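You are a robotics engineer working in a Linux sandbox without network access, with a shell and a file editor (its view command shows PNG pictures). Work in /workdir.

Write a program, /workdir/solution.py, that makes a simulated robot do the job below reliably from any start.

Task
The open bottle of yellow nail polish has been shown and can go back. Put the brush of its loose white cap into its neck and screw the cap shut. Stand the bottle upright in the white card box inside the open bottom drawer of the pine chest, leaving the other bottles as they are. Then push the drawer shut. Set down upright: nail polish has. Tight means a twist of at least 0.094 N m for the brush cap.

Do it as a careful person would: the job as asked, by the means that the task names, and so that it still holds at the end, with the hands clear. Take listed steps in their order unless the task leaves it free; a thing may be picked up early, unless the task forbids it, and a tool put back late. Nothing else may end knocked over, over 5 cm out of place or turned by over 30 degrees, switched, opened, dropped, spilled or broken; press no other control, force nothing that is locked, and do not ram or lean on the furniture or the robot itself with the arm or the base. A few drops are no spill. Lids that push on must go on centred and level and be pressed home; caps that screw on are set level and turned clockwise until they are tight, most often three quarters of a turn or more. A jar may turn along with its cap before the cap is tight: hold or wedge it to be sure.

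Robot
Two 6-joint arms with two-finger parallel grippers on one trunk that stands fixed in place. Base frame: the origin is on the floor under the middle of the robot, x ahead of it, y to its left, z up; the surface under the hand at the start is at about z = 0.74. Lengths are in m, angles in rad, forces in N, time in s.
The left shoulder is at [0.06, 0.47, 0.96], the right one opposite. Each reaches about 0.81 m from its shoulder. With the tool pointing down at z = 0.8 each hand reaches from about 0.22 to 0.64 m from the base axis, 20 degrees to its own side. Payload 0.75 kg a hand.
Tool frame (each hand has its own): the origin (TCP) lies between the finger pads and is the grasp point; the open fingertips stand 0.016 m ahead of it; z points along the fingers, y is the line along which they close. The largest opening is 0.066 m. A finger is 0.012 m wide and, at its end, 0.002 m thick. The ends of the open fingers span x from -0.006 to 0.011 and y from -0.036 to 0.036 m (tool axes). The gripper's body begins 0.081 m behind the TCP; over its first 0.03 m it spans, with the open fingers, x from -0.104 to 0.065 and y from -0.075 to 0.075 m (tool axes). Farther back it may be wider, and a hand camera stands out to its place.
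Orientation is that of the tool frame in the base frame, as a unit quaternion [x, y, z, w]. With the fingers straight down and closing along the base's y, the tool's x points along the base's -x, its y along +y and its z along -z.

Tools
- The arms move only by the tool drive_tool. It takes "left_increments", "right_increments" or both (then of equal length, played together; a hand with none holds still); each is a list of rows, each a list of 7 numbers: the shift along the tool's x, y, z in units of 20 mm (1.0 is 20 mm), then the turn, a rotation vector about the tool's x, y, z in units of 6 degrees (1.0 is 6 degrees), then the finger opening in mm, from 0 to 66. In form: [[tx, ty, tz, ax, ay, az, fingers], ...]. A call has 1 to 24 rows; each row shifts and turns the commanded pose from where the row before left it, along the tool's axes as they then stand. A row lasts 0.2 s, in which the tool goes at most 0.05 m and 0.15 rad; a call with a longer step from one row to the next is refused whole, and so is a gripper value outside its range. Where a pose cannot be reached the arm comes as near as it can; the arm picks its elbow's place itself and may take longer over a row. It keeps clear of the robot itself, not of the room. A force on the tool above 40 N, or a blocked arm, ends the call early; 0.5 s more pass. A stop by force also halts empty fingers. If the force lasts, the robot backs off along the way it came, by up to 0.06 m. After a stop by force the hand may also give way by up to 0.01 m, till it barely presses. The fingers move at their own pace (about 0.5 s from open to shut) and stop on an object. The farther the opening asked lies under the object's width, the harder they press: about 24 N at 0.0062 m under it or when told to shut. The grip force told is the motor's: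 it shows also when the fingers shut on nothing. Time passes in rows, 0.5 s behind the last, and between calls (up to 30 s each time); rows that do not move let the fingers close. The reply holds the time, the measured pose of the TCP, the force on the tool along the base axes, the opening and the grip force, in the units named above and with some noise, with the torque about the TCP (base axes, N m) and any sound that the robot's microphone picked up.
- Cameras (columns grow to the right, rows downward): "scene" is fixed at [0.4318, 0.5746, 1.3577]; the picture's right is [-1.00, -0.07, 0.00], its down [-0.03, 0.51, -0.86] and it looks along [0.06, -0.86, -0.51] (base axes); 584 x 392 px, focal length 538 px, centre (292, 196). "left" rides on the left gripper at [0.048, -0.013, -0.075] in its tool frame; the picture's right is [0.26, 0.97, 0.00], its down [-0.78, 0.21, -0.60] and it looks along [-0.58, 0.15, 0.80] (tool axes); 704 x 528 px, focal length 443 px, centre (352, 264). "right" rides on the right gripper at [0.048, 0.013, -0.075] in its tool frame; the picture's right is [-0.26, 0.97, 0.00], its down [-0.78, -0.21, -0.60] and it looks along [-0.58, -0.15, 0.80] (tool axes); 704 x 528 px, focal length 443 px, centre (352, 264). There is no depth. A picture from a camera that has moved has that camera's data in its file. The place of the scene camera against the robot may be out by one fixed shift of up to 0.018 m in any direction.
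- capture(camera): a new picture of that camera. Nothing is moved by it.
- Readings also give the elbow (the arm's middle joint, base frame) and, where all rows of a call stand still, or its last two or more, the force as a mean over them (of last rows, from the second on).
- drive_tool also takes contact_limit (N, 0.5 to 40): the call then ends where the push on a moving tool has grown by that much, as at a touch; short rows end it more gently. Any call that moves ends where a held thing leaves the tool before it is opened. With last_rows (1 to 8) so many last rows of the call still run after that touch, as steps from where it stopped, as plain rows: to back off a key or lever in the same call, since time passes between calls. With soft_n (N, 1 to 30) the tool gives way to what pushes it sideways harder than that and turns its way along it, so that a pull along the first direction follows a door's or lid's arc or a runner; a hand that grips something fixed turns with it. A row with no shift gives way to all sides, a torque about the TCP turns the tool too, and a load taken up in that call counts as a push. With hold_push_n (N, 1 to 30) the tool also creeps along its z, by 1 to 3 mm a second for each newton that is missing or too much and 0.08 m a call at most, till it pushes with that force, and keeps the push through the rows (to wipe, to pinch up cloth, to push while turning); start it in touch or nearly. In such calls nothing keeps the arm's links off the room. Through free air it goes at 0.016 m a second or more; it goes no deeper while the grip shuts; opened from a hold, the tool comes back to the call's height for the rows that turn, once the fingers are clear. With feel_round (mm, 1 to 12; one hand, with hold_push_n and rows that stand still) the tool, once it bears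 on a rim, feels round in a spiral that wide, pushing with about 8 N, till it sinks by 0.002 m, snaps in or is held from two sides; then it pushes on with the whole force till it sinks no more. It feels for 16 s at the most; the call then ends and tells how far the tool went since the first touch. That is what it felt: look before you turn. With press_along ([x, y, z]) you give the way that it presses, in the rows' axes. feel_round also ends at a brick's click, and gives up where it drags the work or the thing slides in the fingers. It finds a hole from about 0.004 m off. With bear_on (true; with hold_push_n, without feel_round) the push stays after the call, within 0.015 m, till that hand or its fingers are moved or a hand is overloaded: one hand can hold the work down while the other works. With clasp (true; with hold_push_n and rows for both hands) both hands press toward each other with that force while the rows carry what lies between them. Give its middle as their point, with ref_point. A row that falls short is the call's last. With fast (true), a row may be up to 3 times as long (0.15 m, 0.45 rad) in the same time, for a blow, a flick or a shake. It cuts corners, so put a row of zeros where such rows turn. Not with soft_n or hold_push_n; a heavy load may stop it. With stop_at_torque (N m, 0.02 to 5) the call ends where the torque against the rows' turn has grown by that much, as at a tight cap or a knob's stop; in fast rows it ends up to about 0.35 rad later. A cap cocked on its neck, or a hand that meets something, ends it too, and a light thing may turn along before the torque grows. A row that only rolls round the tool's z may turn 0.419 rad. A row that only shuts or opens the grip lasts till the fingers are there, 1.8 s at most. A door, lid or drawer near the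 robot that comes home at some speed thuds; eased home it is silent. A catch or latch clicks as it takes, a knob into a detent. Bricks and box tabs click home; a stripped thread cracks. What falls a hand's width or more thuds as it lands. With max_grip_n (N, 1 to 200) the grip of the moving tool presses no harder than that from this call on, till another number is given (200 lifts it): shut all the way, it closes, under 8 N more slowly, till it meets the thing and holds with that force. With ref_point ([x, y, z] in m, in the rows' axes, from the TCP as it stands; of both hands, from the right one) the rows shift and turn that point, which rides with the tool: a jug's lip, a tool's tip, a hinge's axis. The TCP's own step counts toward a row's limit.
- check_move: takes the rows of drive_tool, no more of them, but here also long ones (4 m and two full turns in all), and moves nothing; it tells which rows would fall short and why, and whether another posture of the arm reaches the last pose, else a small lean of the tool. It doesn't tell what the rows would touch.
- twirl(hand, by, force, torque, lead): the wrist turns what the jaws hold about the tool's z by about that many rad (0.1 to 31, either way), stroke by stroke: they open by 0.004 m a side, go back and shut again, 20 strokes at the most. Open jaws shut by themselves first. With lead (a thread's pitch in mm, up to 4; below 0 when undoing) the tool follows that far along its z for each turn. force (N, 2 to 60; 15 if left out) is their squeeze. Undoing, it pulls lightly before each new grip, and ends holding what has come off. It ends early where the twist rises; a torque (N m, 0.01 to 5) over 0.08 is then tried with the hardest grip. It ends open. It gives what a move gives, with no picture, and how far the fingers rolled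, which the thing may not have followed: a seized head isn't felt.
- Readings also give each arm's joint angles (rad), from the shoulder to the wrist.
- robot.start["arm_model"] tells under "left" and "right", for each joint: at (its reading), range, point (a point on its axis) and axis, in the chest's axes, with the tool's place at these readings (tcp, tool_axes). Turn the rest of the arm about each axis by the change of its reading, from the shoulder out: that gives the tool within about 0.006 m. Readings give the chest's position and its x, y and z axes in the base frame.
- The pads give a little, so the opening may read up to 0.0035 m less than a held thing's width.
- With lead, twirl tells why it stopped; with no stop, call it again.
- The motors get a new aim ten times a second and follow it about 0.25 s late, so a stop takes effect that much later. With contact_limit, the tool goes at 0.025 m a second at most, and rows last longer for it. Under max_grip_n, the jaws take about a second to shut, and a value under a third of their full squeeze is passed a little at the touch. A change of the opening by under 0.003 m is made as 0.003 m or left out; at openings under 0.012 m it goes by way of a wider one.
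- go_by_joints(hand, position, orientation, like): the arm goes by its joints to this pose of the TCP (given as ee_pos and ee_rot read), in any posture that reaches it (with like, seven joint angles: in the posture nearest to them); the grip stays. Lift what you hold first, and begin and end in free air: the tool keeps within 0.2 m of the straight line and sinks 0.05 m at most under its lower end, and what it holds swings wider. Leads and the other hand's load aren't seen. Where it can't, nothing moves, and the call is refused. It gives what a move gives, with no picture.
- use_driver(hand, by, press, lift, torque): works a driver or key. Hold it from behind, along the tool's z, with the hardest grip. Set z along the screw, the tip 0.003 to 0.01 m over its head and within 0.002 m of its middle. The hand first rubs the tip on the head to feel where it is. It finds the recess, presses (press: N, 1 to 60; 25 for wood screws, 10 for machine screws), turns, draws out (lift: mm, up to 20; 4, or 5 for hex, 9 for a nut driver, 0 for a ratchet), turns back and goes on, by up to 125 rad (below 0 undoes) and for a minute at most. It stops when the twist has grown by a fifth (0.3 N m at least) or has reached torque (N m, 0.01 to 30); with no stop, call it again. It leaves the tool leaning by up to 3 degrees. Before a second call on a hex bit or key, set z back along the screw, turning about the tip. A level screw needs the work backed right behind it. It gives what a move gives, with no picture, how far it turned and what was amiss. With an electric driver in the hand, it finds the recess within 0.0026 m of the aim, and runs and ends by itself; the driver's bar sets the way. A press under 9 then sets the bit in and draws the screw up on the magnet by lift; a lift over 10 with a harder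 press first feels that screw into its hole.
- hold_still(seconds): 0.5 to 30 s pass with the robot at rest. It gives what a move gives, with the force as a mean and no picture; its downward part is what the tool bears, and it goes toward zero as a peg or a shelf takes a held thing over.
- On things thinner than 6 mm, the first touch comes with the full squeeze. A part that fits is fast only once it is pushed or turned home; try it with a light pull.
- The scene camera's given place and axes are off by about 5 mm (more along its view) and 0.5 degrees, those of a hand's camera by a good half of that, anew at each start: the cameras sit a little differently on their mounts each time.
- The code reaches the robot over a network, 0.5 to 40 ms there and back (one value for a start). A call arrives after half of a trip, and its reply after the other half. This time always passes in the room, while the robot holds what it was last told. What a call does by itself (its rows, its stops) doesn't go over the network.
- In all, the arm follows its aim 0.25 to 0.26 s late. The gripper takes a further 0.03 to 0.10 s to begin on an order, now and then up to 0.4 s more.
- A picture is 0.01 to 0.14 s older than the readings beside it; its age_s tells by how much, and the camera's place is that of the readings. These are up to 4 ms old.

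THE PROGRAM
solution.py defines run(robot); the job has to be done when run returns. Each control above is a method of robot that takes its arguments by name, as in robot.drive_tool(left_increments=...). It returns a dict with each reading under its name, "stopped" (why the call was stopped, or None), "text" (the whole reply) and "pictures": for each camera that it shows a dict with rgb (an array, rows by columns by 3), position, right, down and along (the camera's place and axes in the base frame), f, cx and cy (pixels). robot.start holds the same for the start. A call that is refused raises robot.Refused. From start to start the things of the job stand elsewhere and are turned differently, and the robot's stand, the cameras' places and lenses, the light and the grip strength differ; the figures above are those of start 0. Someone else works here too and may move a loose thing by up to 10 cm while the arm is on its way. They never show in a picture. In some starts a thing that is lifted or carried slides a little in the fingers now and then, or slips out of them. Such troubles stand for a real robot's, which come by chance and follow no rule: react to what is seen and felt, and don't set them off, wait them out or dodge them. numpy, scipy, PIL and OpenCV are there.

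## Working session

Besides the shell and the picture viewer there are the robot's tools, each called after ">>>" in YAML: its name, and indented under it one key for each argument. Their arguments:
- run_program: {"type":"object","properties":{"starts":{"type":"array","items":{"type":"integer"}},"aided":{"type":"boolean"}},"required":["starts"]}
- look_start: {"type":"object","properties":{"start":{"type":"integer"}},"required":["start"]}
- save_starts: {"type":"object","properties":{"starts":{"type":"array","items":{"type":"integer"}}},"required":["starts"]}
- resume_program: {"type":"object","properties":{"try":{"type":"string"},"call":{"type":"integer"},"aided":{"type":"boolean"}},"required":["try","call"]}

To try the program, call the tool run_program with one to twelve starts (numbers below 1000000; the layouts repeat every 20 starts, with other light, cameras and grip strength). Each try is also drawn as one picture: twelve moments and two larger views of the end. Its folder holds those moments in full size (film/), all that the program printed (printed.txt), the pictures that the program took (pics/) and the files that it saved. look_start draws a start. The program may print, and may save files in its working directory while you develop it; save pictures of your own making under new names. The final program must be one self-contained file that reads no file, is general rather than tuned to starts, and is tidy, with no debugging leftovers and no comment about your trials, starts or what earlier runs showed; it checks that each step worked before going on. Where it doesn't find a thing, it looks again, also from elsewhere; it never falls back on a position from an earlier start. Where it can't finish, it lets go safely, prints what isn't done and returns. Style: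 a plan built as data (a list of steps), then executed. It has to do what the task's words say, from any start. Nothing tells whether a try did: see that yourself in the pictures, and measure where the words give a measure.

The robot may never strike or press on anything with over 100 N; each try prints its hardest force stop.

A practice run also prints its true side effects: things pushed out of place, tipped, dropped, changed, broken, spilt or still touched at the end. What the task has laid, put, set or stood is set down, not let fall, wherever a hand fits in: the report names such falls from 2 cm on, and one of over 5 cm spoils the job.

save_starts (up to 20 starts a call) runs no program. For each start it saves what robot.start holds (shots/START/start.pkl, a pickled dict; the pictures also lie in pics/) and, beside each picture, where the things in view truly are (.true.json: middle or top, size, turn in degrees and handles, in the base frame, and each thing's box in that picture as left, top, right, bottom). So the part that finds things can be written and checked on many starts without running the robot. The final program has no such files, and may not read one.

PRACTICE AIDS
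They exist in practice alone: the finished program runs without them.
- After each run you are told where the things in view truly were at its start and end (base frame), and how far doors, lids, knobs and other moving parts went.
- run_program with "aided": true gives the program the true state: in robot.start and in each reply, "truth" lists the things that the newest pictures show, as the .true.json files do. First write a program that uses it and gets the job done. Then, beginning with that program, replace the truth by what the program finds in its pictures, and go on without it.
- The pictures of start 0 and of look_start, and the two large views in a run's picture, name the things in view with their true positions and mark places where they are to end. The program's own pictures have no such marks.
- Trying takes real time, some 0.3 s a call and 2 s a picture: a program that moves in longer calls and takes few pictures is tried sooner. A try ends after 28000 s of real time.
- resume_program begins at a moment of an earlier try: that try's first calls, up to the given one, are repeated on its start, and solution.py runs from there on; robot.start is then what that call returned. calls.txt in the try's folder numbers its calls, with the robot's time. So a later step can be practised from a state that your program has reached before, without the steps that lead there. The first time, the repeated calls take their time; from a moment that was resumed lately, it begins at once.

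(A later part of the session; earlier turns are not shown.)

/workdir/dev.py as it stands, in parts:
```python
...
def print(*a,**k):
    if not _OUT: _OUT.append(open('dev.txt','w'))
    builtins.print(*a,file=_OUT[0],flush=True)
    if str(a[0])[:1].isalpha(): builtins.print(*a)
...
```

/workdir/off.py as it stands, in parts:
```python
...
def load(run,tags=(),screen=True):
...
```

```bash
cd /workdir && cat p4_skills.py
```

```text
# ---------------------------------------------------------------- seeing and handling

CAP_GRIP, BODY_GRIP = 10.0, 33.0            # the grasp point, below the cap's top and above the bottle's foot
CAP_OPENING, BODY_OPENING = 44, 52
HOVER = TABLE + 125                         # from here up the gripper's body passes over the drawer
OFFER, SIDE = np.array([300.0, 0, 980]), 1.4      # where the left hand is offered the bottle, and the side it comes from
PARK = {"left": Pose(np.array([280.0, 310, 990]), down(0.6)), "right": Pose(np.array([300.0, -300, 1050]), down(1.57, -0.2))}


class Job:
    """The arms, and what is known of the things."""

    def __init__(self, robot):
        self.arms = self.left, self.right = Arm(robot, "left"), Arm(robot, "right")
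        self.worker = self.right            # the hand that has the cap in its care
        self.front = self.box = self.berth = self.cap = self.bottle = self.stood = None
        self.held = None                    # the cap's pose in that hand, while it is there
        self.capped = self.aloft = self.tight = False


def sure(fit, name, score=0.55):
    check(fit.score > score, f"the {name} is not seen where it should be")
    return fit.pose


def raised(pose, by):
    return Pose(pose.at + UP * by, pose.axes)


def see_cap(job, view, slack, deep=6, tilt=0.0):
    guesses = leanings(job.cap, tilt) if tilt else [job.cap]
    job.cap = sure(spot(view, cap_outline, guesses, slack, deep, 0.1, 1e-4), "cap", 0.6)
    view.screen(place(job.cap, CAP))


def see_held_cap(job, view):
    job.cap = compose(view.tool, job.held)
    see_cap(job, view, 6, 5, 0.12)
    job.held = relative(view.tool, job.cap)
    view.screen(place(job.cap, BRUSH))


def see_bottle(job, arm, view, slack, deep=5, any_turn=False, tilt=0.003):
    guesses = quarter_turns(job.bottle) if any_turn else [job.bottle]
    job.bottle = sure(spot(arm.beyond_fingers(view), bottle_outline, guesses, slack, deep, tilt), "bottle", 0.5)


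def see_capped_bottle(job, arm, view, deep=5):
    """Find the bottle under the cap that has just been seen; gives the height of the two together."""
    job.bottle = Pose(place(job.cap, [0, 0, -LOOSE_HEIGHT]), job.cap.axes)
    see_bottle(job, arm, view, 3 + deep / 2, deep, any_turn=True, tilt=0.01)
    return local(job.bottle, job.cap.at)[2]


def see_on_table(job, arm, slack):
    """Look at the bottle that stands on the table, and at its cap if that is on or in the hand. The bottle shows the true upright."""
    view, deep, wide = arm.look(), 5 + slack / 4, slack > 15
    job.bottle = upright(job.bottle.at, heading(job.bottle.axes[:, 0]))
    if arm.grips:
        see_held_cap(job, view)
    elif job.capped:
        job.cap = upright(job.bottle.at + UP * (LOOSE_HEIGHT + 3))
        see_cap(job, view, slack, deep + 3, 0.12)
        job.bottle = Pose(job.cap.at - UP * (LOOSE_HEIGHT + 3), job.bottle.axes)
        slack, deep = 10, 8
    see_bottle(job, arm, view, slack, deep, any_turn=True, tilt=0.1 if wide or not job.capped else 0.01)
    if wide or not job.capped:
        check(lean(job.bottle) < 15, "the bottle leans")
        cap = relative(job.bottle, job.cap)
        job.bottle = arm.level(job.bottle)
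        if arm.grips or job.capped:
            job.cap = compose(job.bottle, cap)


def hand_cloud(opening):
    """Points on the outside of the gripper, in the tool's frame."""
    sections = [block(xs, np.array([-1, 1]) * (opening / 2 + y), [z]) for xs, y, z in
                (((-2, 8), 2, 16), ((-9, 12), 10, -4), ((-16, 16), 19, -24), ((-25, 25), 28, -60))]
    parts = [block(xs, ys, (z, z - 25, z - 50)) for xs, ys, z in
             (((-26, 0, 26), range(-75, 76, 15), -81), ((-38, 38), (-30, 0, 30), -81), ((50, 68), (-21, 0, 21), -75),
              (range(-125, -40, 15), (-25, 0, 25), -95))]
    return np.vstack(sections + parts)


def room(job, points, others=()):
    """How far these points are from the drawer, its knob and other things that stand on the table."""
    solids = [(compose(job.front, upright([150, 0, -100])), (150, 170, 100)), (compose(job.front, upright([-20, 0, -56])), 21)]
    solids += [(upright([*thing.at[:2], TABLE]), (14, 14, CAP_LENGTH)) for thing in others]
    return min(np.linalg.norm((abs(local(pose, points)) - half).clip(0), axis=-1).min() for pose, half in solids)


def free_yaw(job, arm, at, opening, others=(), square_to=None):
    """The hand's turn that leaves it most room at a place, if need be with the fingers square to a thing."""
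    def merit(roll):
        yaw = arm.bearing(at) - roll
        askew = 0 if square_to is None else abs(wrap(yaw - heading(square_to.axes[:, 0]), np.pi / 2))
        return min(room(job, place(Pose(at, down(yaw)), hand_cloud(opening)), others), 30) - abs(roll) - 30 * askew
    roll = max(np.arange(-2.8, 2.81, 0.04), key=merit)
    return arm.bearing(at) - roll


def rise(arm, z=HOVER):
    if arm.tool.at[2] < z - 5:
        arm.shift(UP * (z - arm.tool.at[2]), pace=10)


def hover(arm, at, yaw):
    rise(arm)
    arm.glide(Pose(np.array([*at[:2], HOVER]), down(yaw)))


def park(arm):
    if arm.sideways:
        fingers = arm.tool.axes[:, 2]
        arm.shift(-70 * fingers, pace=15)
        arm.shift(-70 * fingers + 60 * UP)
        arm.swing(arm.solve(PARK[arm.hand], like=arm.from_above(PARK[arm.hand])))
    elif np.linalg.norm(arm.tool.at - PARK[arm.hand].at) > 20:
        rise(arm)
        arm.glide(PARK[arm.hand], pace=40)


def look_from(job, arm, at, yaw, pitch=0.0):
    park(job.left if arm is job.right else job.right)
    arm.glide(Pose(np.array(at, float), down(yaw, pitch)), pace=40)
    view = arm.beyond_fingers(arm.look())
    if arm.grips:
        view.screen(place(compose(view.tool, job.held), np.vstack([CAP, GLASS - UP * SHUT_HEIGHT if job.aloft else BRUSH])))
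    return view


def release(job, arm, opening):
    arm.fingers(opening)
    if arm is job.worker:
        job.held = None


def carry_cap(job, arm, top, spin=0.0):
    """The tool's pose that has the held cap upright, turned by `spin`, with its top at this place."""
    axes = turn(UP * spin) @ righting(compose(arm.tool, job.held)) @ arm.tool.axes
    return Pose(top - axes @ job.held.at, axes)


def grip_cap(job, arm, yaw, standing=False):
    """Close in on the cap from above, or from around it, and grip it. A cap that stands free shows the true upright."""
    for above in [40] * int(arm.tool.at[2] > job.cap.at[2] + 20) + [0] * 4:
        goal = Pose(place(job.cap, [0, 0, -CAP_GRIP]) + UP * above, down(yaw))
        arm.move(goal, **({"across": 2, "along": 4, "degrees": 1.5} if above else {}))
        see_cap(job, arm.look(), 8)
        if standing:
            check(lean(job.cap) < 6, "the cap leans")
            job.cap = arm.level(job.cap)
        miss = local(arm.tool, place(job.cap, [0, 0, -CAP_GRIP]))
        if np.hypot(*miss[:2]) < 0.9 and abs(miss[2]) < 2.2:
            break
    check(np.hypot(*miss[:2]) < 2.5, "the fingers do not line up with the cap")
    job.worker, job.held = arm, relative(arm.tool, job.cap)
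    arm.fingers(0)
    check(15 < arm.width < 19, f"the fingers have closed to {arm.width:.1f} mm, not on the cap")


def see_both(job, arm):
    view = arm.look()
    see_held_cap(job, view)
    see_bottle(job, arm, view, 4)


def over_rim(job, length):
    """From the middle of the neck's rim to the point of the cap that is `length` below its top."""
    return place(job.cap, [0, 0, -length]) - place(job.bottle, [0, 0, NECK_HEIGHT])


def line_up(job, arm, length, way, allowed):
    """Bring that point of the held cap just over the rim, so that it goes in on this way down, unless it is in already."""
    for _ in range(4):
        apart = over_rim(job, length)
        print('  gate', length, apart, 'miss', (apart + way * apart[2])[:2])
        if apart[2] < -1.2 or (apart[2] < 4.5 and np.linalg.norm(apart + way * apart[2]) < allowed):
            return
        top = place(job.bottle, [0, 0, NECK_HEIGHT]) - 2.5 * way + UP * length
        arm.move(carry_cap(job, arm, top), pace=4, across=0.7 * allowed, along=1.8, degrees=1, beyond=length - CAP_GRIP, way=way)
        see_both(job, arm)


def move_bottle(job, arm, to):
    """Lift the bottle a little by its body and stand it at another place."""
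    others = [] if job.capped or job.held else [job.cap]
    park(job.left if arm is job.right else job.right)
    arm.fingers(BODY_OPENING)
    hover(arm, job.bottle.at, free_yaw(job, arm, job.bottle.at + UP * BODY_GRIP, BODY_OPENING, others, job.bottle))
    for slack, height in (40, 85), (8, BODY_GRIP):
        see_on_table(job, arm, slack)
        yaw = arm.yaw + wrap(heading(job.bottle.axes[:, 0]) - arm.yaw, np.pi / 2)
        arm.move(Pose(job.bottle.at + UP * height, down(yaw)), across=1.2, degrees=1.5)
    arm.fingers(0)
    check(22 < arm.width < 33, f"the fingers have closed to {arm.width:.1f} mm, not on the bottle")
    start, way = arm.tool, np.array([*(to - job.bottle.at)[:2], 0])
    arm.move(raised(start, 12), pace=4, across=3, along=3, degrees=2)
    arm.glide(Pose(start.at + way + UP * 12, start.axes), pace=10)
    arm.move(Pose(start.at + way + UP * 2, start.axes), pace=4, across=3, degrees=1.5)
    arm.shift(-UP * 3, pace=2)
    arm.fingers(BODY_OPENING)
    arm.glide(raised(arm.tool, 50), pace=10)
    job.bottle = Pose(job.bottle.at + way, job.bottle.axes)
    see_on_table(job, arm, 8)


def open_place(job, arms, others=()):
    """The nearest place for the bottle that these arms reach with ease and where a hand can turn all round."""
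    places = [at for at in block(range(240, 350, 10), range(-130, 50, 10), [job.bottle.at[2]])
              if is_open(job, at, 15) and all(arm.distance(at) < 570 for arm in arms)
              and all(np.hypot(*(thing.at - at)[:2]) > 70 for thing in others)]
    check(places, "there is no open place on the table")
    return min(places, key=lambda at: np.linalg.norm(at - job.bottle.at))


def is_open(job, at, spare=0):
    return room(job, at + UP * 170) > 148 + spare and 300 + spare < job.right.distance(at) < 560 - spare and at[0] > 200


def set_down(job, arm):
    """Lower whatever a hand holds onto the table, a lifted bottle where it stood before, and let go."""
    if arm.grips:
        height = BODY_GRIP if arm.width > 21 else (SHUT_HEIGHT if job.capped else CAP_LENGTH) - CAP_GRIP
        if arm.sideways:
            height = 20
            park(arm)
        if job.aloft:
            rise(arm, FRONT_TOP + 80)
            arm.glide(Pose(np.array([*job.stood[:2], FRONT_TOP + 80]), down(arm.yaw)))
        arm.shift(UP * min(0, TABLE + height - arm.tool.at[2]), pace=5)
    if arm.opening == 0:
        release(job, arm, BODY_OPENING)


def withdraw(job):
    """Bring the hands back up from whatever they were at. Only a cap that is off the bottle is kept."""
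    if job.left.grips and job.right.grips:
        job.left.fingers(WIDE_OPEN)
    for arm in sorted(job.arms, key=lambda arm: arm.grips):
        if job.capped or not (arm.grips and arm.width < 21):
            set_down(job, arm)
        if arm.sideways or job.aloft:
            park(arm)
        rise(arm)
    job.aloft = False
```

```bash
cd /workdir && cat p5_steps.py
```

```text
# ---------------------------------------------------------------- the steps

def get_ready(job):
    """Park the hands, and find from their own fingertips where their cameras sit."""
    for arm in job.arms:
        arm.fingers(WIDE_OPEN)
        for aside in 0, -50, 50:
            arm.glide(Pose(PARK[arm.hand].at + [aside, 0, 0], PARK[arm.hand].axes), pace=40)
            view = arm.look()
            fit = refine(view, fingertips_outline(arm.width), view.tool, [9, 9, 9, 1e-5, 1e-5, 1e-5], (30, 20, 10, 5, 3, 2))
            if fit.score > 0.6:
                break
        arm.lens = Pose(local(sure(fit, "fingertip"), view.camera.at), arm.lens.axes)


def find_drawer(job):
    """Two looks at the drawer's front tell its place, and the skew of the right hand."""
    arm = job.right
    for viewpoint in ((340, -430, 1120), 1.2), ((390, -330, 1100), 1.57, -0.2), ((330, -260, 1100), 0.0, -0.1):
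        fit = find_front(look_from(job, arm, *viewpoint))
        if fit.score > 0.88:
            break
    job.front, looks = arm.level(sure(fit, "drawer", 0.8)), []
    for along in -130, 20:
        view = look_from(job, arm, place(job.front, [-70, along, 140]), 1.57)
        job.front = arm.level(sure(spot_front(view, job.front), "drawer", 0.8))
        looks.append((arm.tool.at, job.front.at - arm.tool.at))
    (first, seen_first), (second, seen_second) = looks
    job.front = arm.correct(turn(UP * wrap(heading(second - first) - heading(seen_first - seen_second))), job.front)


def survey_box(job):
    """Gives the view in which the card box was found."""
    for x, y in (55, -70), (65, -40), (45, -100):
        view = look_from(job, job.right, place(job.front, [x, y, 115]), 1.57, -0.05)
        view.screen(place(job.front, FRONT))
        fit = find_box(view, job.front)
        if fit.score > 0.7:
            break
    job.box = sure(fit, "card box", 0.6)
    return view


def find_berth(job):
    view = survey_box(job)
    job.berth, length = free_place(view, job.box)
    check(length > 45, "there is no free place in the card box")


def find_things(job):
    """Find the bottle on the table, and its cap unless that is in a hand."""
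    viewpoints = [(job.right, (300, -170, 1050), 1.57, -0.2), (job.right, (270, -120, 1020), 0.6, -0.1),
                  (job.right, (330, -90, 1000), 2.6, -0.1), (job.right, (300, -330, 1060), 1.57, -0.3),
                  (job.right, (290, -40, 1000), 1.57, -0.1), (job.left, (300, 220, 1030), -1.57, -0.2)]
    withdraw(job)
    cap = bottle = NOTHING
    for arm, *viewpoint in viewpoints:
        view = look_from(job, arm, *viewpoint)
        bottle = best([bottle, find_bottle(view, job.front)])
        cap = Fit(job.cap, 1.0) if job.held else best([cap, find_cap(view, job.front)])
        if cap.score > 0.8 and bottle.score > 0.65:
            break
    job.cap, job.bottle = sure(cap, "cap", 0.7), sure(bottle, "bottle")
    job.capped = not job.held and np.hypot(*(job.cap.at - job.bottle.at)[:2]) < 19


def fetch_bottle(job):
    """Choose the hand for the cap. If the bottle is too far for it, the other hand brings the bottle nearer."""
    if job.capped:
        return
    if not job.held:
        job.worker = min(job.arms, key=lambda arm: (arm.distance(job.cap.at) > 595, arm.distance(job.bottle.at) > 580, arm is job.left))
    helper = job.left if job.worker is job.right else job.right
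    if job.worker.distance(job.bottle.at) > 580:
        move_bottle(job, helper, open_place(job, job.arms, [] if job.held else [job.cap]))
    park(helper)


def pick_up_cap(job):
    arm = job.worker
    if job.capped or job.held:
        return
    yaw = free_yaw(job, arm, job.cap.at - UP * CAP_GRIP, CAP_OPENING, [job.bottle])
    arm.fingers(CAP_OPENING)
    hover(arm, job.cap.at, yaw)
    see_cap(job, arm.look(), 40, 15, 0.1)
    check(lean(job.cap) < 15, "the cap leans")
    job.cap = arm.level(job.cap)
    grip_cap(job, arm, yaw, standing=True)
    rise(arm)
    see_held_cap(job, arm.look())


def insert_brush(job):
    arm = job.worker
    if job.capped:
        return
    hover(arm, job.bottle.at, free_yaw(job, arm, job.bottle.at + UP * (LOOSE_HEIGHT - CAP_GRIP), CAP_OPENING))
    see_on_table(job, arm, 40)
    arm.move(carry_cap(job, arm, job.bottle.at + UP * (NECK_HEIGHT + CAP_LENGTH + 12)), across=2, along=3, degrees=1.5)
    see_on_table(job, arm, 12)
    for length in CAP_LENGTH, STEM_LENGTH:
        for _ in range(4):
            if over_rim(job, length)[2] > -1.2:
                line_up(job, arm, length, arm.slant(job.bottle.at + UP * NECK_HEIGHT), 0.7)
                arm.dip(over_rim(job, length)[2].clip(0) + 4.5)
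                see_both(job, arm)
                print('  gate dipped', length, over_rim(job, length))
        check(over_rim(job, length)[2] < -1.2, "the brush catches on the neck")


def seat_cap(job):
    """Hold the cap right over the neck and let it slide onto the thread. If it lodges higher up, take it again."""
    arm = job.worker
    if not job.held:
        arm = job.right if job.right.distance(job.bottle.at) < 580 else job.left
        park(job.left if arm is job.right else job.right)
        arm.fingers(CAP_OPENING)
        hover(arm, job.bottle.at, free_yaw(job, arm, job.cap.at - UP * CAP_GRIP, CAP_OPENING))
        see_on_table(job, arm, 40)
    for _ in range(5):
        if job.held:
            line_up(job, arm, SKIRT_LENGTH, -UP, 0.5)
            print('  gate drop', over_rim(job, SKIRT_LENGTH))
            release(job, arm, CAP_OPENING)
            job.capped = True
            see_on_table(job, arm, 6)
        cap = relative(job.bottle, job.cap)
        if cap.at[2] < LOOSE_HEIGHT + 2.5 and lean(cap) < 4.5:
            return
        print('Lodged', cap.at, lean(cap))
        grip_cap(job, arm, arm.yaw)
        see_both(job, arm)
    raise Trouble("the cap does not settle on the thread")


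def make_room(job):
    """Move the bottle to where the right hand can turn all round it."""
    arm = job.right if job.right.distance(job.bottle.at) < 580 else job.left
    if not is_open(job, job.bottle.at):
        move_bottle(job, arm, open_place(job, {arm, job.right}))
    park(job.left)


def screw_down(job):
    """Turn the cap under a light press, stroke by stroke, until the thread has drawn it well down."""
    arm, press = job.right, -UP * 8
    yaw = arm.bearing(job.cap.at) + 2.8
    if np.hypot(*(arm.tool.at - job.cap.at)[:2]) > 8 or arm.tool.at[2] > HOVER - 10:
        arm.fingers(CAP_OPENING)
        hover(arm, job.cap.at, yaw)
        see_on_table(job, arm, 40)
    for _ in range(4):
        grip_cap(job, arm, yaw)
        arm.send([arm.pushing(arm.q, press * part) for part in (0.5, 1, 1)])
        arm.roll(arm.q, 5.6, press)
        arm.send([arm.pushing(arm.q, press * part) for part in (0.5, 0, 0)])
        view = arm.look()
        see_held_cap(job, view)
        if see_capped_bottle(job, arm, view) < LOOSE_HEIGHT - 1.2:
            return
        release(job, arm, CAP_OPENING)
    raise Trouble("the cap does not screw down")


def hold_out(job):
    """Lift the bottle by its cap and offer it, upright and square, to the left hand."""
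    arm = job.right
    if job.left.opening == 0:
        job.left.fingers(WIDE_OPEN)
    park(job.left)
    if not job.aloft:
        job.stood = arm.tool.at
        arm.move(raised(arm.tool, 15), pace=4, across=5, along=4, degrees=2)
        view = arm.look()
        see_held_cap(job, view)
        job.capped = False
        check(see_capped_bottle(job, arm, view, 16) < LOOSE_HEIGHT + 2, "the bottle has not come up with the cap")
        job.capped = job.aloft = True
        rise(arm)
    for _ in range(3):
        spin = wrap(2.3 - arm.yaw)
        spin -= wrap(heading(job.bottle.axes[:, 0]) + spin - SIDE, np.pi / 2)
        arm.move(carry_cap(job, arm, OFFER, spin), pace=25, across=3, along=4, degrees=1)
        view = arm.look()
        see_held_cap(job, view)
        see_capped_bottle(job, arm, view)
        if lean(job.cap) < 2.5 and abs(wrap(heading(job.bottle.axes[:, 0]) - SIDE, np.pi / 2)) < 0.1:
            return


def hold_body(job):
    """The left hand takes the bottle's body from the side. It learns its skew from where the right hand has the bottle."""
    def beside(distance, above=0, aside=0):
        return Pose(place(upright(job.bottle.at, SIDE), [6 + distance, aside, 18 + above]), down(SIDE, -np.pi / 2))

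    def sight(slack, deep, tilt):
        guesses = leanings(upright(job.bottle.at, SIDE), tilt)
        return spot(arm.beyond_fingers(arm.look()), body_outline, guesses, slack, deep, tilt)

    arm = job.left
    arm.fingers(WIDE_OPEN)
    arm.skew = np.eye(3)
    arm.swing(arm.solve(beside(140, 60), like=(0.4, 0.3, 2.2, -1.4, -1.4, -2.5)))
    for aside in 0, 35, -35:
        arm.move(beside(100, 25, aside), across=4, along=4, degrees=2)
        fit = sight(65, 20, 0.1)
        if fit.score > 0.7:
            break
    seen, wrist = sure(fit, "bottle"), place(arm.tool, [0, 0, -170])
    job.bottle = arm.correct(turn(np.cross(unit(seen.at - wrist), unit(job.bottle.at - wrist))), seen)
    for distance, above in (70, 15), (30, 0):
        arm.move(beside(distance, above), across=3, along=3, degrees=1.5)
        job.bottle = arm.level(sure(sight(14, 12, 0.06), "bottle"))
    arm.move(beside(0), across=0.8, degrees=1)
    arm.fingers(0)
    if not 23 < arm.width < 27:
        arm.fingers(WIDE_OPEN)
        raise Trouble("the left fingers have not closed on the bottle's sides")


def tighten(job):
    """Turn on until the twist stays well above the wrist's own friction: then the cap is tight, and the fingers slip on it."""
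    arm, stride = job.right, 0.12
    for _ in range(3):
        if job.tight:
            return
        release(job, arm, CAP_OPENING)
        q, idle, twists = arm.roll(arm.q, -2.9 - arm.q[5]), [], []
        for _ in range(5):
            q = arm.roll(q, stride)
            idle.append(arm.twist)
        see_cap(job, arm.look(), 8)
        grip_cap(job, arm, arm.yaw)
        q = arm.q
        while q[5] < 2.9 and not job.tight:
            q = arm.roll(q, stride)
            twists.append(arm.twist - np.mean(idle))
            job.tight = any(len(twists) >= count and np.median(twists[-count:]) > least for count, least in ((3, 0.14), (9, 0.1)))
    check(job.tight, "the cap does not get tight")


def take_back(job):
    """Grip the cap afresh, turned as the box needs it, and let the left hand go."""
    arm = job.right
    release(job, arm, CAP_OPENING)
    see_cap(job, arm.look(), 8)
    grip_cap(job, arm, np.pi)
    job.left.fingers(WIDE_OPEN)


def stand_in_box(job):
    def over(height):
        return carry_cap(job, arm, place(job.box, job.berth) + UP * (SHUT_HEIGHT + height), wrap(np.pi - arm.yaw))

    arm = job.right
    park(job.left)
    view = arm.look()
    see_held_cap(job, view)
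    check(see_capped_bottle(job, arm, view) < SHUT_HEIGHT + 1.5, "the cap is not shut")
    rise(arm, over(160).at[2])
    for height in 160, 90, 45, 10:
        if height > 50:
            arm.glide(over(height), pace=20)
        else:
            arm.move(over(height), pace=6, across=2, along=2.5, degrees=1.2)
        view = arm.look()
        see_held_cap(job, view)
        arm.beyond_fingers(view).screen(place(job.cap, GLASS - UP * SHUT_HEIGHT))
        fit = spot_box(view, job.box) if height > 20 else NOTHING
        if fit.score > 0.55:
            job.box = fit.pose
        elif height > 100:
            survey_box(job)
            arm.glide(over(height), pace=20)
    arm.glide(over(-2), pace=2)
    release(job, arm, 30)
    job.aloft = False


def check_berth(job):
    arm, foot = job.right, place(job.box, job.berth)
    for height in 50, 90:
        job.cap = upright(foot + UP * SHUT_HEIGHT)
        arm.glide(Pose(job.cap.at + UP * height, arm.tool.axes), pace=5)
        fit = spot(arm.look(), cap_outline, [job.cap], 12, 8, 0.08, 1e-4)
        if fit.score > 0.6 and lean(fit.pose) < 6 and all(abs((fit.pose.at - job.cap.at) @ job.box.axes) < [15, 20, 8]):
            return rise(arm, FRONT_TOP + 70)
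    raise Trouble("the bottle does not stand in the box")


def shut_drawer(job):
    """Push on the front beside the knob, a little at a time, until it has held the hand up twice at the same place."""
    def push_to(places):
        path = [arm.chain.inverse(Pose(start + way * along, arm.skew.T @ axes), arm.q)[0] for along in places]
        arm.send([q + arm.lead_for(np.sign(path[-1] - path[0])) for q in path])
        return places[-1]

    arm, way = job.right, job.front.axes[:, 0]
    axes, start = down(heading(way), 1.4), place(job.front, [-45, -65, -45])
    if not arm.sideways:
        arm.glide(Pose(place(job.front, [-110, -60, 90]), down(0)), pace=40)
        arm.fingers(0)
        arm.swing(arm.solve(Pose(start - way * 30 + UP * 120, axes), like=(0.6, 0.6, 2.5, 0.8, -1.4, 0)))
        arm.move(Pose(start, axes), across=3, along=3, degrees=2)
    pushed, forces, stops = (arm.tool.at - start) @ way, [], [-np.inf]
    for _ in range(200):
        try:
            pushed = push_to(pushed + np.arange(1, 5) * (0.4 if pushed < stops[-1] + 4 else 0.8))
            forces.append(-arm.force @ way)
            if len(forces) < 30 or forces[-1] < np.median(forces[-20:]) + 5:
                continue
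        except Stopped:
            pushed += 2
        if pushed < stops[-1] + 4:
            return check(pushed > 100, "the drawer sticks")
        stops.append(pushed)
        pushed = push_to((arm.tool.at - start) @ way - np.arange(6))
    raise Trouble("the drawer does not come to its stop")


def clear_hands(job):
    for arm in job.arms:
        park(arm)
        arm.fingers(WIDE_OPEN)


# ---------------------------------------------------------------- the plan

def always(job):
    return True


def never(job):
    return False


def right_has_bottle(job):
    return job.aloft and job.right.grips


def left_has_bottle(job):
    return job.aloft and job.left.grips


# After a setback the work is taken up again at the last step, up to the failed one, that can start from how things are.
Step = namedtuple("Step", "name act can_restart")
PLAN = [
    Step("get the hands ready", get_ready, always),
    Step("find the drawer", find_drawer, always),
    Step("find a place in the card box", find_berth, always),
    Step("find the bottle and its cap", find_things, always),
    Step("bring the bottle within reach", fetch_bottle, never),
    Step("pick up the cap", pick_up_cap, never),
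    Step("put the brush into the neck", insert_brush, never),
    Step("set the cap on the neck", seat_cap, never),
    Step("make room around the bottle", make_room, never),
    Step("screw the cap down", screw_down, never),
    Step("lift the bottle", hold_out, right_has_bottle),
    Step("hold the bottle with the left hand", hold_body, never),
    Step("tighten the cap", tighten, left_has_bottle),
    Step("take the bottle back", take_back, left_has_bottle),
    Step("stand the bottle in the card box", stand_in_box, right_has_bottle),
    Step("see that the bottle stands in the box", check_berth, always),
    Step("push the drawer shut", shut_drawer, always),
    Step("take the hands away", clear_hands, always),
]
SETBACKS_A_STEP = 3


def take_stock(job):
    reply = job.left.robot.hold_still(seconds=0.5)
    for arm in job.arms:
        arm.read(reply)
        arm.aim, arm.lead = None, arm.LEAD.copy()
    if not job.worker.grips:
        job.held = None


def give_up(job, steps):
    print("Not done: " + "; ".join(step.name for step in steps))
    for _ in range(2):
        try:
            withdraw(job)
            set_down(job, job.worker)
            return clear_hands(job)
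        except Trouble as trouble:
            print(f"Could not let go: {trouble}")
            take_stock(job)


def execute(job, index=0):
    setbacks = Counter()
    while index < len(PLAN):
        step = PLAN[index]
        try:
            step.act(job)
            index += 1
        except Trouble as trouble:
            print(f"Could not {step.name}: {trouble}")
            take_stock(job)
            setbacks[step.name] += 1
            if setbacks[step.name] > SETBACKS_A_STEP:
                return give_up(job, PLAN[index:])
            while not PLAN[index].can_restart(job):
                index -= 1
    print("The bottle is shut tight and stands in the card box, and the drawer is shut.")


def run(robot):
    execute(Job(robot))
```

```bash
cd /workdir && cat dev.py mk.sh ed.py lg.sh
```

```text
# ======== dev harness
import pickle,sys,io,traceback
np.set_printoptions(precision=1,suppress=True,linewidth=220)
LOG=[];NCALL=[0];SPY=[None];CUR=[''];CLOCK=[0]
import builtins
_OUT=[]
def print(*a,**k):
    if not _OUT: _OUT.append(open('dev.txt','w'))
    builtins.print(*a,file=_OUT[0],flush=True)
    if str(a[0])[:1].isalpha(): builtins.print(*a)
def truth(T,name):
    o=[o for o in T or [] if o['name']==name and 'centre' in o and o['size'][2]<0.06 and (o['centre'][0]<460e-3 and abs(o['centre'][1])<0.3 and o['centre'][2]<.8 or o['centre'][2]>.86 or o['centre'][0]<.42 and abs(o['centre'][1])<0.3)]
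    return o[0] if o else None
def tr(T): return ' '.join('%s%s y%s t%s'%(n,(np.array(o['centre'])*1000).astype(int),o['yaw'],o['tilt']) for n,o in(('B',truth(T,'nail polish bottle')),('C',truth(T,'brush cap'))) if o)
_look=Arm.look
def look(s):
    v=_look(s);r=s.robot.last;v.truth=r.get('truth');pic=dict(r['pictures'][s.hand]);pic['rgb']=cv2.imencode('.png',pic['rgb'])[1].tobytes();v.fits=[]
    LOG.append(dict(tag=f'{CUR[0]}.{len(LOG)}',hand=s.hand,pic=pic,pos=v.camera.at,axes=v.camera.axes,tool=v.tool.axes,tcp=v.tool.at,E=s.skew,truth=v.truth,width=s.width,q=s.q,cam=s.lens.at,fits=v.fits))
    print(f' look {len(LOG)-1} call {NCALL[0]} {s.hand[0]}',s.tool.at,'yaw %.0f w %.1f skew'%(np.degrees(s.yaw),s.width),np.degrees(rotvec(s.skew)),'F',s.force,'Tz %.2f G %.0f'%(s.twist,s.robot.grip[s.hand]),'|',tr(v.truth))
    return v
Arm.look=look
def logged(fn):
    depth=[0]
    def g(view,outline,guess,*a,**k):
        depth[0]+=1;INSIDE[0]+=1
        try: f=fn(view,outline,guess,*a,**k)
        finally: depth[0]-=1;INSIDE[0]-=1
        if hasattr(view,'fits') and not INSIDE[0]:
            n=outline.__name__.split('_')[0].replace('body','bottle');view.fits.append((n,tuple(f.pose),f.score,view.pixels(outline(view,f.pose)[0]),tuple(guess[0] if isinstance(guess,list) else guess)))
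            if f.score>(.55 if n in('box','front') else .45 if 'find' in CUR[0] else 0): print(f'   {n} {f.score:.2f}',f.pose.at,'rel',local(view.tool,f.pose.at),'lean %.1f yaw %.0f'%(lean(f.pose),np.degrees(heading(f.pose.axes[:,0]))))
        return f
    return g
INSIDE=[0];refine=logged(refine);spot=logged(spot)
_settle=Arm.settle
def settle(s,goal,*a,**k):
    n=NCALL[0];e=goal.at-s.tool.at;_settle(s,goal,*a,**k);print('  settle',NCALL[0]-n,e,'->',goal.at-s.tool.at,(s.lead.ravel()*1000).round().astype(int))
Arm.settle=settle
_roll=Arm.roll
def roll(s,*a,**k):
    q=_roll(s,*a,**k);print('  roll lag %.0f Tz %.2f w %.1f'%(1000*(q[5]-s.q[5]),s.twist,s.width),s.force,tr(s.robot.last.get('truth')));return q
Arm.roll=roll
class Spy:
    def __init__(s,r): s.r=r;s.start=r.start;s.Refused=r.Refused;s.last=r.start;s.grip={'left':0,'right':0}
    def __getattr__(s,n):
        def f(**k):
            NCALL[0]+=1;s.last=getattr(s.r,n)(**k);CLOCK[0]=s.last.get('clock',CLOCK[0])
            for h in s.grip: s.grip[h]=s.last.get(h+'_grasp_force',s.grip[h])
            if CUR[0]=='shut_drawer' and 'right_ft_force' in s.last: print('  push',np.array(s.last['right_ee_pos'])*1000,s.last['right_ft_force'])
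            if s.last.get('stopped'): print('STOP',s.last['stopped'][:250])
            for l in s.last['text'].split('\n'):
                if 'sound' in l or 'heard' in l: print('SOUND',l)
            return s.last
        return f
class Pk(pickle.Pickler):
    def persistent_id(s,o):
        if isinstance(o,Spy): return 'robot'
        if isinstance(o,type) and o in(Job,Arm,Chain,Pose,Fit): return o.__name__
class Un(pickle.Unpickler):
    def persistent_load(s,n): return SPY[0] if n=='robot' else globals()[n]
def wrapped(i,step):
    def act(job):
        CUR[0]=step.act.__name__;print(f'== {i} {step.name}: call {NCALL[0]} t {CLOCK[0]}')
        with open(f'job{NCALL[0]}.pkl','wb') as f: Pk(f).dump((i,job))
        return step.act(job)
    return step._replace(act=act)
PLAN=[wrapped(i,s) for i,s in enumerate(PLAN)]
_run=run
def run(robot):
    SPY[0]=Spy(robot)
    try:
        if RESUME:
            NCALL[0]=int(RESUME[1]);i,job=Un(open(f'/workdir/runs/{RESUME[0]}/job{RESUME[1]}.pkl','rb')).load()
            for a in job.arms: a.aim=None
            execute(job,i)
        else: _run(SPY[0])
    except Exception: print('CRASH in',CUR[0],''.join(traceback.format_exc().splitlines(True)[-7:]))
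    finally: pickle.dump(LOG,open('log.pkl','wb'));print('END call',NCALL[0],'t',CLOCK[0])
#!/bin/bash
# mk.sh [final | RUN CALL]
cd /workdir; cat p0_head.py p1_vision.py p2_things.py p3_arm.py p4_skills.py p5_steps.py > solution.py
if [ "$1" != final ]; then cat dev.py >> solution.py; if [ -n "$2" ]; then echo "RESUME=('$1',$2)" >> solution.py; else echo "RESUME=None" >> solution.py; fi; fi
python -c "import ast;ast.parse(open('solution.py').read())"
python chk.py
import os;os.chdir('/workdir')
def sub(fn,a,b,end=None):
    s=open(fn).read()
    if end: i=s.index(a);a=s[i:s.index(end,i+1)]
    assert a in s,(fn,a)
    open(fn,'w').write(s.replace(a,b))
#!/bin/bash
# lg.sh RUN from to : compact log
sed -n "/== $2 /,/== $3 /p" runs/$1/dev.txt | sed 's/skew.*F \[/F[/; s/  */ /g; s/\[ /[/g' | awk '/^== 3 /{skip=1} /^== [5-9] |^== 1[0-9]/{skip=0} !skip' | cut -c1-170
```

```bash
cd /workdir && ./lg.sh 027_start105 14 17 | head -90; cat runs/027_start105/calls.txt | sed -n 230,262p | cut -c1-260
```

```text
== 14 stand the bottle in the card box: call 213 t 312.3
 look 39 call 218 r [294.7 0.4 967.4] yaw 180 w 17.2 F[-3. -6.4 -0.3] Tz 0.01 G 22 | B[295 -1 934] y81.0 t1 C[295 -2 947] y14.0 t1
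 cap 0.83 [295.1 -0.1 976.7] rel [0.3 0.7 -9.2] lean 1.1 yaw -116
 bottle 0.93 [295.4 1. 909.5] rel [1. -1.8 57.9] lean 1.2 yaw -99
 look 40 call 222 r [540.3 -129. 1010.8] yaw 180 w 17.2 F[10. 6.4 5.7] Tz -0.01 G 20 | B[548 -126 979] y82.0 t15 C[545 -128 992] y13.0 t15
 cap 0.95 [539. -130.5 1020.1] rel [0.5 0.7 -9.5] lean 13.3 yaw -115
 box 0.62 [531.5 -156.9 831.5] rel [-41.3 43.6 171.5] lean 0.6 yaw -4
 box 0.79 [531.9 -155.2 835.5] rel [-40.2 41.6 167.8] lean 0.5 yaw -4
 look 41 call 225 r [533.4 -134.4 944.7] yaw 179 w 17.2 F[5.2 3.3 2.3] Tz 0.04 G 21 | B[536 -135 912] y81.0 t5 C[535 -135 925] y13.0 t5
 cap 0.91 [533.4 -135. 954. ] rel [0.4 0.6 -9.3] lean 3.5 yaw -116
 settle 0 [0.5 -0. -1.9] -> [0.5 -0. -1.9] [-3 2 -32 -13 5 8 -4 4 -6 -4 -4 5]
 look 42 call 228 r [532.3 -133.3 906.8] yaw 180 w 17.2 F[-26. -19.9 -5.1] Tz -0.06 G 20 | B[533 -134 874] y82.0 t1 C[533 -135 887] y14.0 t1
 cap 0.90 [532.8 -133.5 916.1] rel [0.4 0.6 -9.3] lean 0.1 yaw -115
 settle 2 [1.2 1.3 7.1] -> [-0.4 0.2 2.5] [-3 4 -32 -13 -3 7 -4 4 -7 -2 -4 5]
 look 43 call 233 r [533. -133.7 867. ] yaw 180 w 17.2 F[14.6 11. 3.6] Tz 0.01 G 21 | 
 cap 0.76 [533.6 -133.9 876.4] rel [0.5 0.5 -9.4] lean 0.4 yaw -115
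== 15 see that the bottle stands in the box: call 235 t 351.1
STOP stopped in row 16 (right hand): the force on the tool passed its limit at 40 N (the readings are from after the stop); the commanded pose is now the measured one
Could not see that the bottle stands in the box: stopped in row 16 (right hand): the force on the tool passed its limit at 40 N (the readings are from after the stop); th
== 15 see that the bottle stands in the box: call 237 t 355.9
STOP stopped in row 7 (right hand): the force on the tool passed its limit at 40 N (the readings are from after the stop); the commanded pose is now the measured one
Could not see that the bottle stands in the box: stopped in row 7 (right hand): the force on the tool passed its limit at 40 N (the readings are from after the stop); the
== 15 see that the bottle stands in the box: call 240 t 359.6
 look 44 call 244 r [532.3 -134.1 908.7] yaw -180 w 30.0 F[1.7 0.8 -0.7] Tz -0.02 G 0 | 
 cap 0.95 [534.1 -133.8 869. ] rel [2.1 -1.6 39.7] lean 1.6 yaw -0
STOP stopped in row 5 (right hand): the force on the tool passed its limit at 40 N (the readings are from after the stop); the commanded pose is now the measured one
Could not see that the bottle stands in the box: stopped in row 5 (right hand): the force on the tool passed its limit at 40 N (the readings are from after the stop); the
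== 15 see that the bottle stands in the box: call 246 t 366.1
 look 45 call 250 r [531.4 -134.3 907.4] yaw -180 w 30.0 F[-17. -13.5 -7.4] Tz -0.03 G 0 | 
 cap 0.96 [534.1 -134. 869.1] rel [2.4 -1.5 38.3] lean 1.6 yaw -0
STOP stopped in row 5 (right hand): the force on the tool passed its limit at 40 N (the readings are from after the stop); the commanded pose is now the measured one
Could not see that the bottle stands in the box: stopped in row 5 (right hand): the force on the tool passed its limit at 40 N (the readings are from after the stop); the
Not done: see that the bottle stands in the box; push the drawer shut; take the hands away
STOP stopped in row 5 (right hand): the force on the tool passed its limit at 40 N (the readings are from after the stop); the commanded pose is now the measured one
Could not let go: stopped in row 5 (right hand): the force on the tool passed its limit at 40 N (the readings are from after the stop); the commanded pose is now the meas
STOP stopped in row 4 (right hand): the force on the tool passed its limit at 40 N (the readings are from after the stop); the commanded pose is now the measured one
Could not let go: stopped in row 4 (right hand): the force on the tool passed its limit at 40 N (the readings are from after the stop); the commanded pose is now the meas
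END call 260 t 380.3
230 345.5 s drive_tool
231 346.5 s hold_still
232 346.5 s capture
233 349.4 s drive_tool
234 351.1 s drive_tool
235 354.9 s drive_tool
236 355.9 s hold_still
237 356.7 s go_by_joints
238 358.6 s drive_tool
239 359.6 s hold_still
240 360.3 s go_by_joints
241 362.4 s drive_tool
242 363.4 s hold_still
243 363.4 s capture
244 365.1 s drive_tool
245 366.1 s hold_still
246 366.8 s go_by_joints
247 368.4 s drive_tool
248 369.4 s hold_still
249 369.4 s capture
250 371.1 s drive_tool
251 372.1 s hold_still
252 373.2 s drive_tool
253 373.9 s go_by_joints
254 375.3 s drive_tool
255 376.3 s hold_still
256 377.4 s drive_tool
257 378.2 s go_by_joints
258 379.3 s drive_tool
259 380.3 s hold_still
```

```bash
cd /workdir && cat off.py | head -40; cat > f1.py <<'E'
import pickle,glob,re,numpy as np
np.set_printoptions(precision=2,suppress=True,linewidth=200)
rows=[]
for d in sorted(glob.glob('runs/02[4-7]_*')):
    try: L=pickle.load(open(d+'/log.pkl','rb'))
    except Exception as e: continue
    for l in open(d+'/dev.txt'):
        m=re.match(r' look (\d+) call (\d+) (\w) .* F \[(.*?)\]',l)
        if m:
            e=L[int(m[1])];F=np.array(m[4].split(),float);rows.append((e['q'][2],np.linalg.norm(F),d[5:],e['tag'],e['tcp']))
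rows.sort(key=lambda r:r[0])
q=np.array([r[0] for r in rows]);F=np.array([r[1] for r in rows])
for a in np.arange(.45,2,.1):
    s=(q>=a)&(q<a+.1)
    if s.any(): print('%.2f n%d med %.1f max %.1f'%(a,s.sum(),np.median(F[s]),F[s].max()))
for r in rows[:25]: print('%.2f %.1f'%r[:2],*r[2:])
E
python f1.py
```

```text
# offline helpers
import pickle,json,sys
for f in('p0_head.py','p1_vision.py','p2_things.py'): exec(open('/workdir/'+f).read())
np.set_printoptions(precision=2,suppress=True,linewidth=200)
def load(run,tags=(),screen=True):
    out=[]
    for e in pickle.load(open(f'/workdir/runs/{run}/log.pkl','rb')):
        if not tags or any(e['tag'].startswith(t) for t in tags):
            if isinstance(e['pic']['rgb'],bytes): e['pic']['rgb']=cv2.imdecode(np.frombuffer(e['pic']['rgb'],np.uint8),1)
            v=View(e['pic']);v.camera=Pose(e['pos'],e['axes']);v.tag=e['tag'];v.truth=e['truth'];v.tool=Pose(e['tcp'],e['tool']);v.width=e['width'];v.e=e;v.raw=e['pic']['rgb'];v.run=run
            if screen:
                for c in finger_clouds(v.width): v.screen(place(v.tool,c))
            out.append(v)
    return out
def truth(T,name):
    o=[o for o in T or [] if o['name']==name and 'centre' in o and o['centre'][0]<450e-3 and abs(o['centre'][1])<0.3]
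    return o[0] if o else None
def draw(view,ptsets,box=None,zoom=4,text=''):
    if box is None: allp=np.vstack(ptsets);box=np.r_[allp.min(0)-12,allp.max(0)+12].astype(int)
    x0,y0,x1,y1=box; x0=int(np.clip(x0,0,690));y0=int(np.clip(y0,0,510));x1=max(x1,x0+10);y1=max(y1,y0+10)
    im=cv2.resize(view.raw[y0:y1,x0:x1],None,fx=zoom,fy=zoom,interpolation=cv2.INTER_CUBIC if zoom>=1 else cv2.INTER_AREA).copy()
    for P,col in zip(ptsets,[(255,0,0),(0,255,0),(0,80,255),(255,0,255)]*9):
        for p in np.clip(P,-3000,3000): cv2.circle(im,(int(((p[0]-x0+.5)*zoom-.5)*8),int(((p[1]-y0+.5)*zoom-.5)*8)),6,col,-1,cv2.LINE_AA,3)
    cv2.putText(im,text,(2,12),0,0.45,(0,0,0),3);cv2.putText(im,text,(2,12),0,0.45,(255,255,0),1)
    return im
def sheet(ims,fn='/workdir/v/a.png',W=1600):
    rows=[];cur=[];w=0
    for im in ims:
        if w+im.shape[1]>W and cur: rows.append(cur);cur=[];w=0
        cur.append(im);w+=im.shape[1]
    rows.append(cur)
    out=np.zeros((sum(max(i.shape[0] for i in r) for r in rows),max(W,max(i.shape[1] for i in ims)),3),np.uint8);y=0
    for r in rows:
        x=0
        for i in r: out[y:y+i.shape[0],x:x+i.shape[1]]=i;x+=i.shape[1]
        y+=max(i.shape[0] for i in r)
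    cv2.imwrite(fn,out[...,::-1])
0.45 n4 med 7.2 max 33.1
0.55 n8 med 16.9 max 26.3
0.65 n5 med 11.7 max 28.1
0.75 n15 med 7.2 max 21.3
0.85 n44 med 7.2 max 25.7
0.95 n100 med 7.4 max 20.9
1.05 n44 med 5.6 max 15.4
1.15 n41 med 7.0 max 20.1
1.25 n22 med 8.2 max 23.3
1.35 n38 med 4.1 max 13.8
1.45 n25 med 5.4 max 12.3
1.55 n67 med 4.2 max 12.2
1.65 n24 med 3.9 max 7.7
1.75 n30 med 4.1 max 11.5
1.85 n2 med 6.2 max 7.0
1.95 n5 med 5.2 max 6.0
0.51 33.1 027_start105 stand_in_box.42 [ 532.3 -133.3  906.8]
0.52 2.0 027_start105 check_berth.44 [ 532.3 -134.1  908.7]
0.52 7.9 024_start2 stand_in_box.39 [ 489.8 -128.7 1011. ]
0.54 6.6 027_start105 stand_in_box.41 [ 533.4 -134.4  944.7]
0.55 13.2 027_start105 stand_in_box.40 [ 540.3 -129.  1010.8]
0.58 22.3 024_start105 pick_up_cap.10 [337.   54.2 856.4]
0.58 22.9 027_start105 check_berth.45 [ 531.4 -134.3  907.4]
0.58 10.7 024_start105 pick_up_cap.13 [329.2  51.7 855.3]
0.60 15.2 024_start115 stand_in_box.62 [ 537.9 -182.8 1019.2]
0.61 26.3 027_start108 stand_in_box.38 [ 539.2 -179.5 1013.3]
0.62 0.6 027_start113 stand_in_box.33 [ 536.2 -233.5 1020. ]
0.64 18.6 027_start105 stand_in_box.43 [ 533.  -133.7  867. ]
0.66 11.7 027_start105 find_berth.5 [ 536.2 -267.5 1036.5]
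0.67 28.1 024_start105 find_berth.5 [ 534.7 -267.7 1037.9]
0.67 7.2 024_start105 pick_up_cap.11 [330.   50.7 825.4]
0.69 5.2 024_start115 stand_in_box.63 [ 530.8 -185.3  943.5]
0.69 12.0 024_start105 pick_up_cap.12 [329.8  53.3 789.9]
0.75 21.3 027_start105 insert_brush.15 [309.5 -39.5 861.4]
0.75 7.2 027_start108 stand_in_box.39 [ 533.4 -188.1  946.4]
0.78 19.0 024_start103 stand_in_box.38 [ 489.4 -180.7 1018.5]
0.78 4.8 027_start105 insert_brush.17 [316.  -33.9 842.3]
0.78 3.1 027_start105 insert_brush.18 [315.3 -31.6 831.1]
0.78 17.5 027_start105 insert_brush.19 [316.3 -34.  831.1]
0.79 2.5 027_start105 insert_brush.20 [315.6 -32.  824.7]
0.80 10.5 024_start115 check_berth.66 [ 534.2 -184.5  928.7]
```

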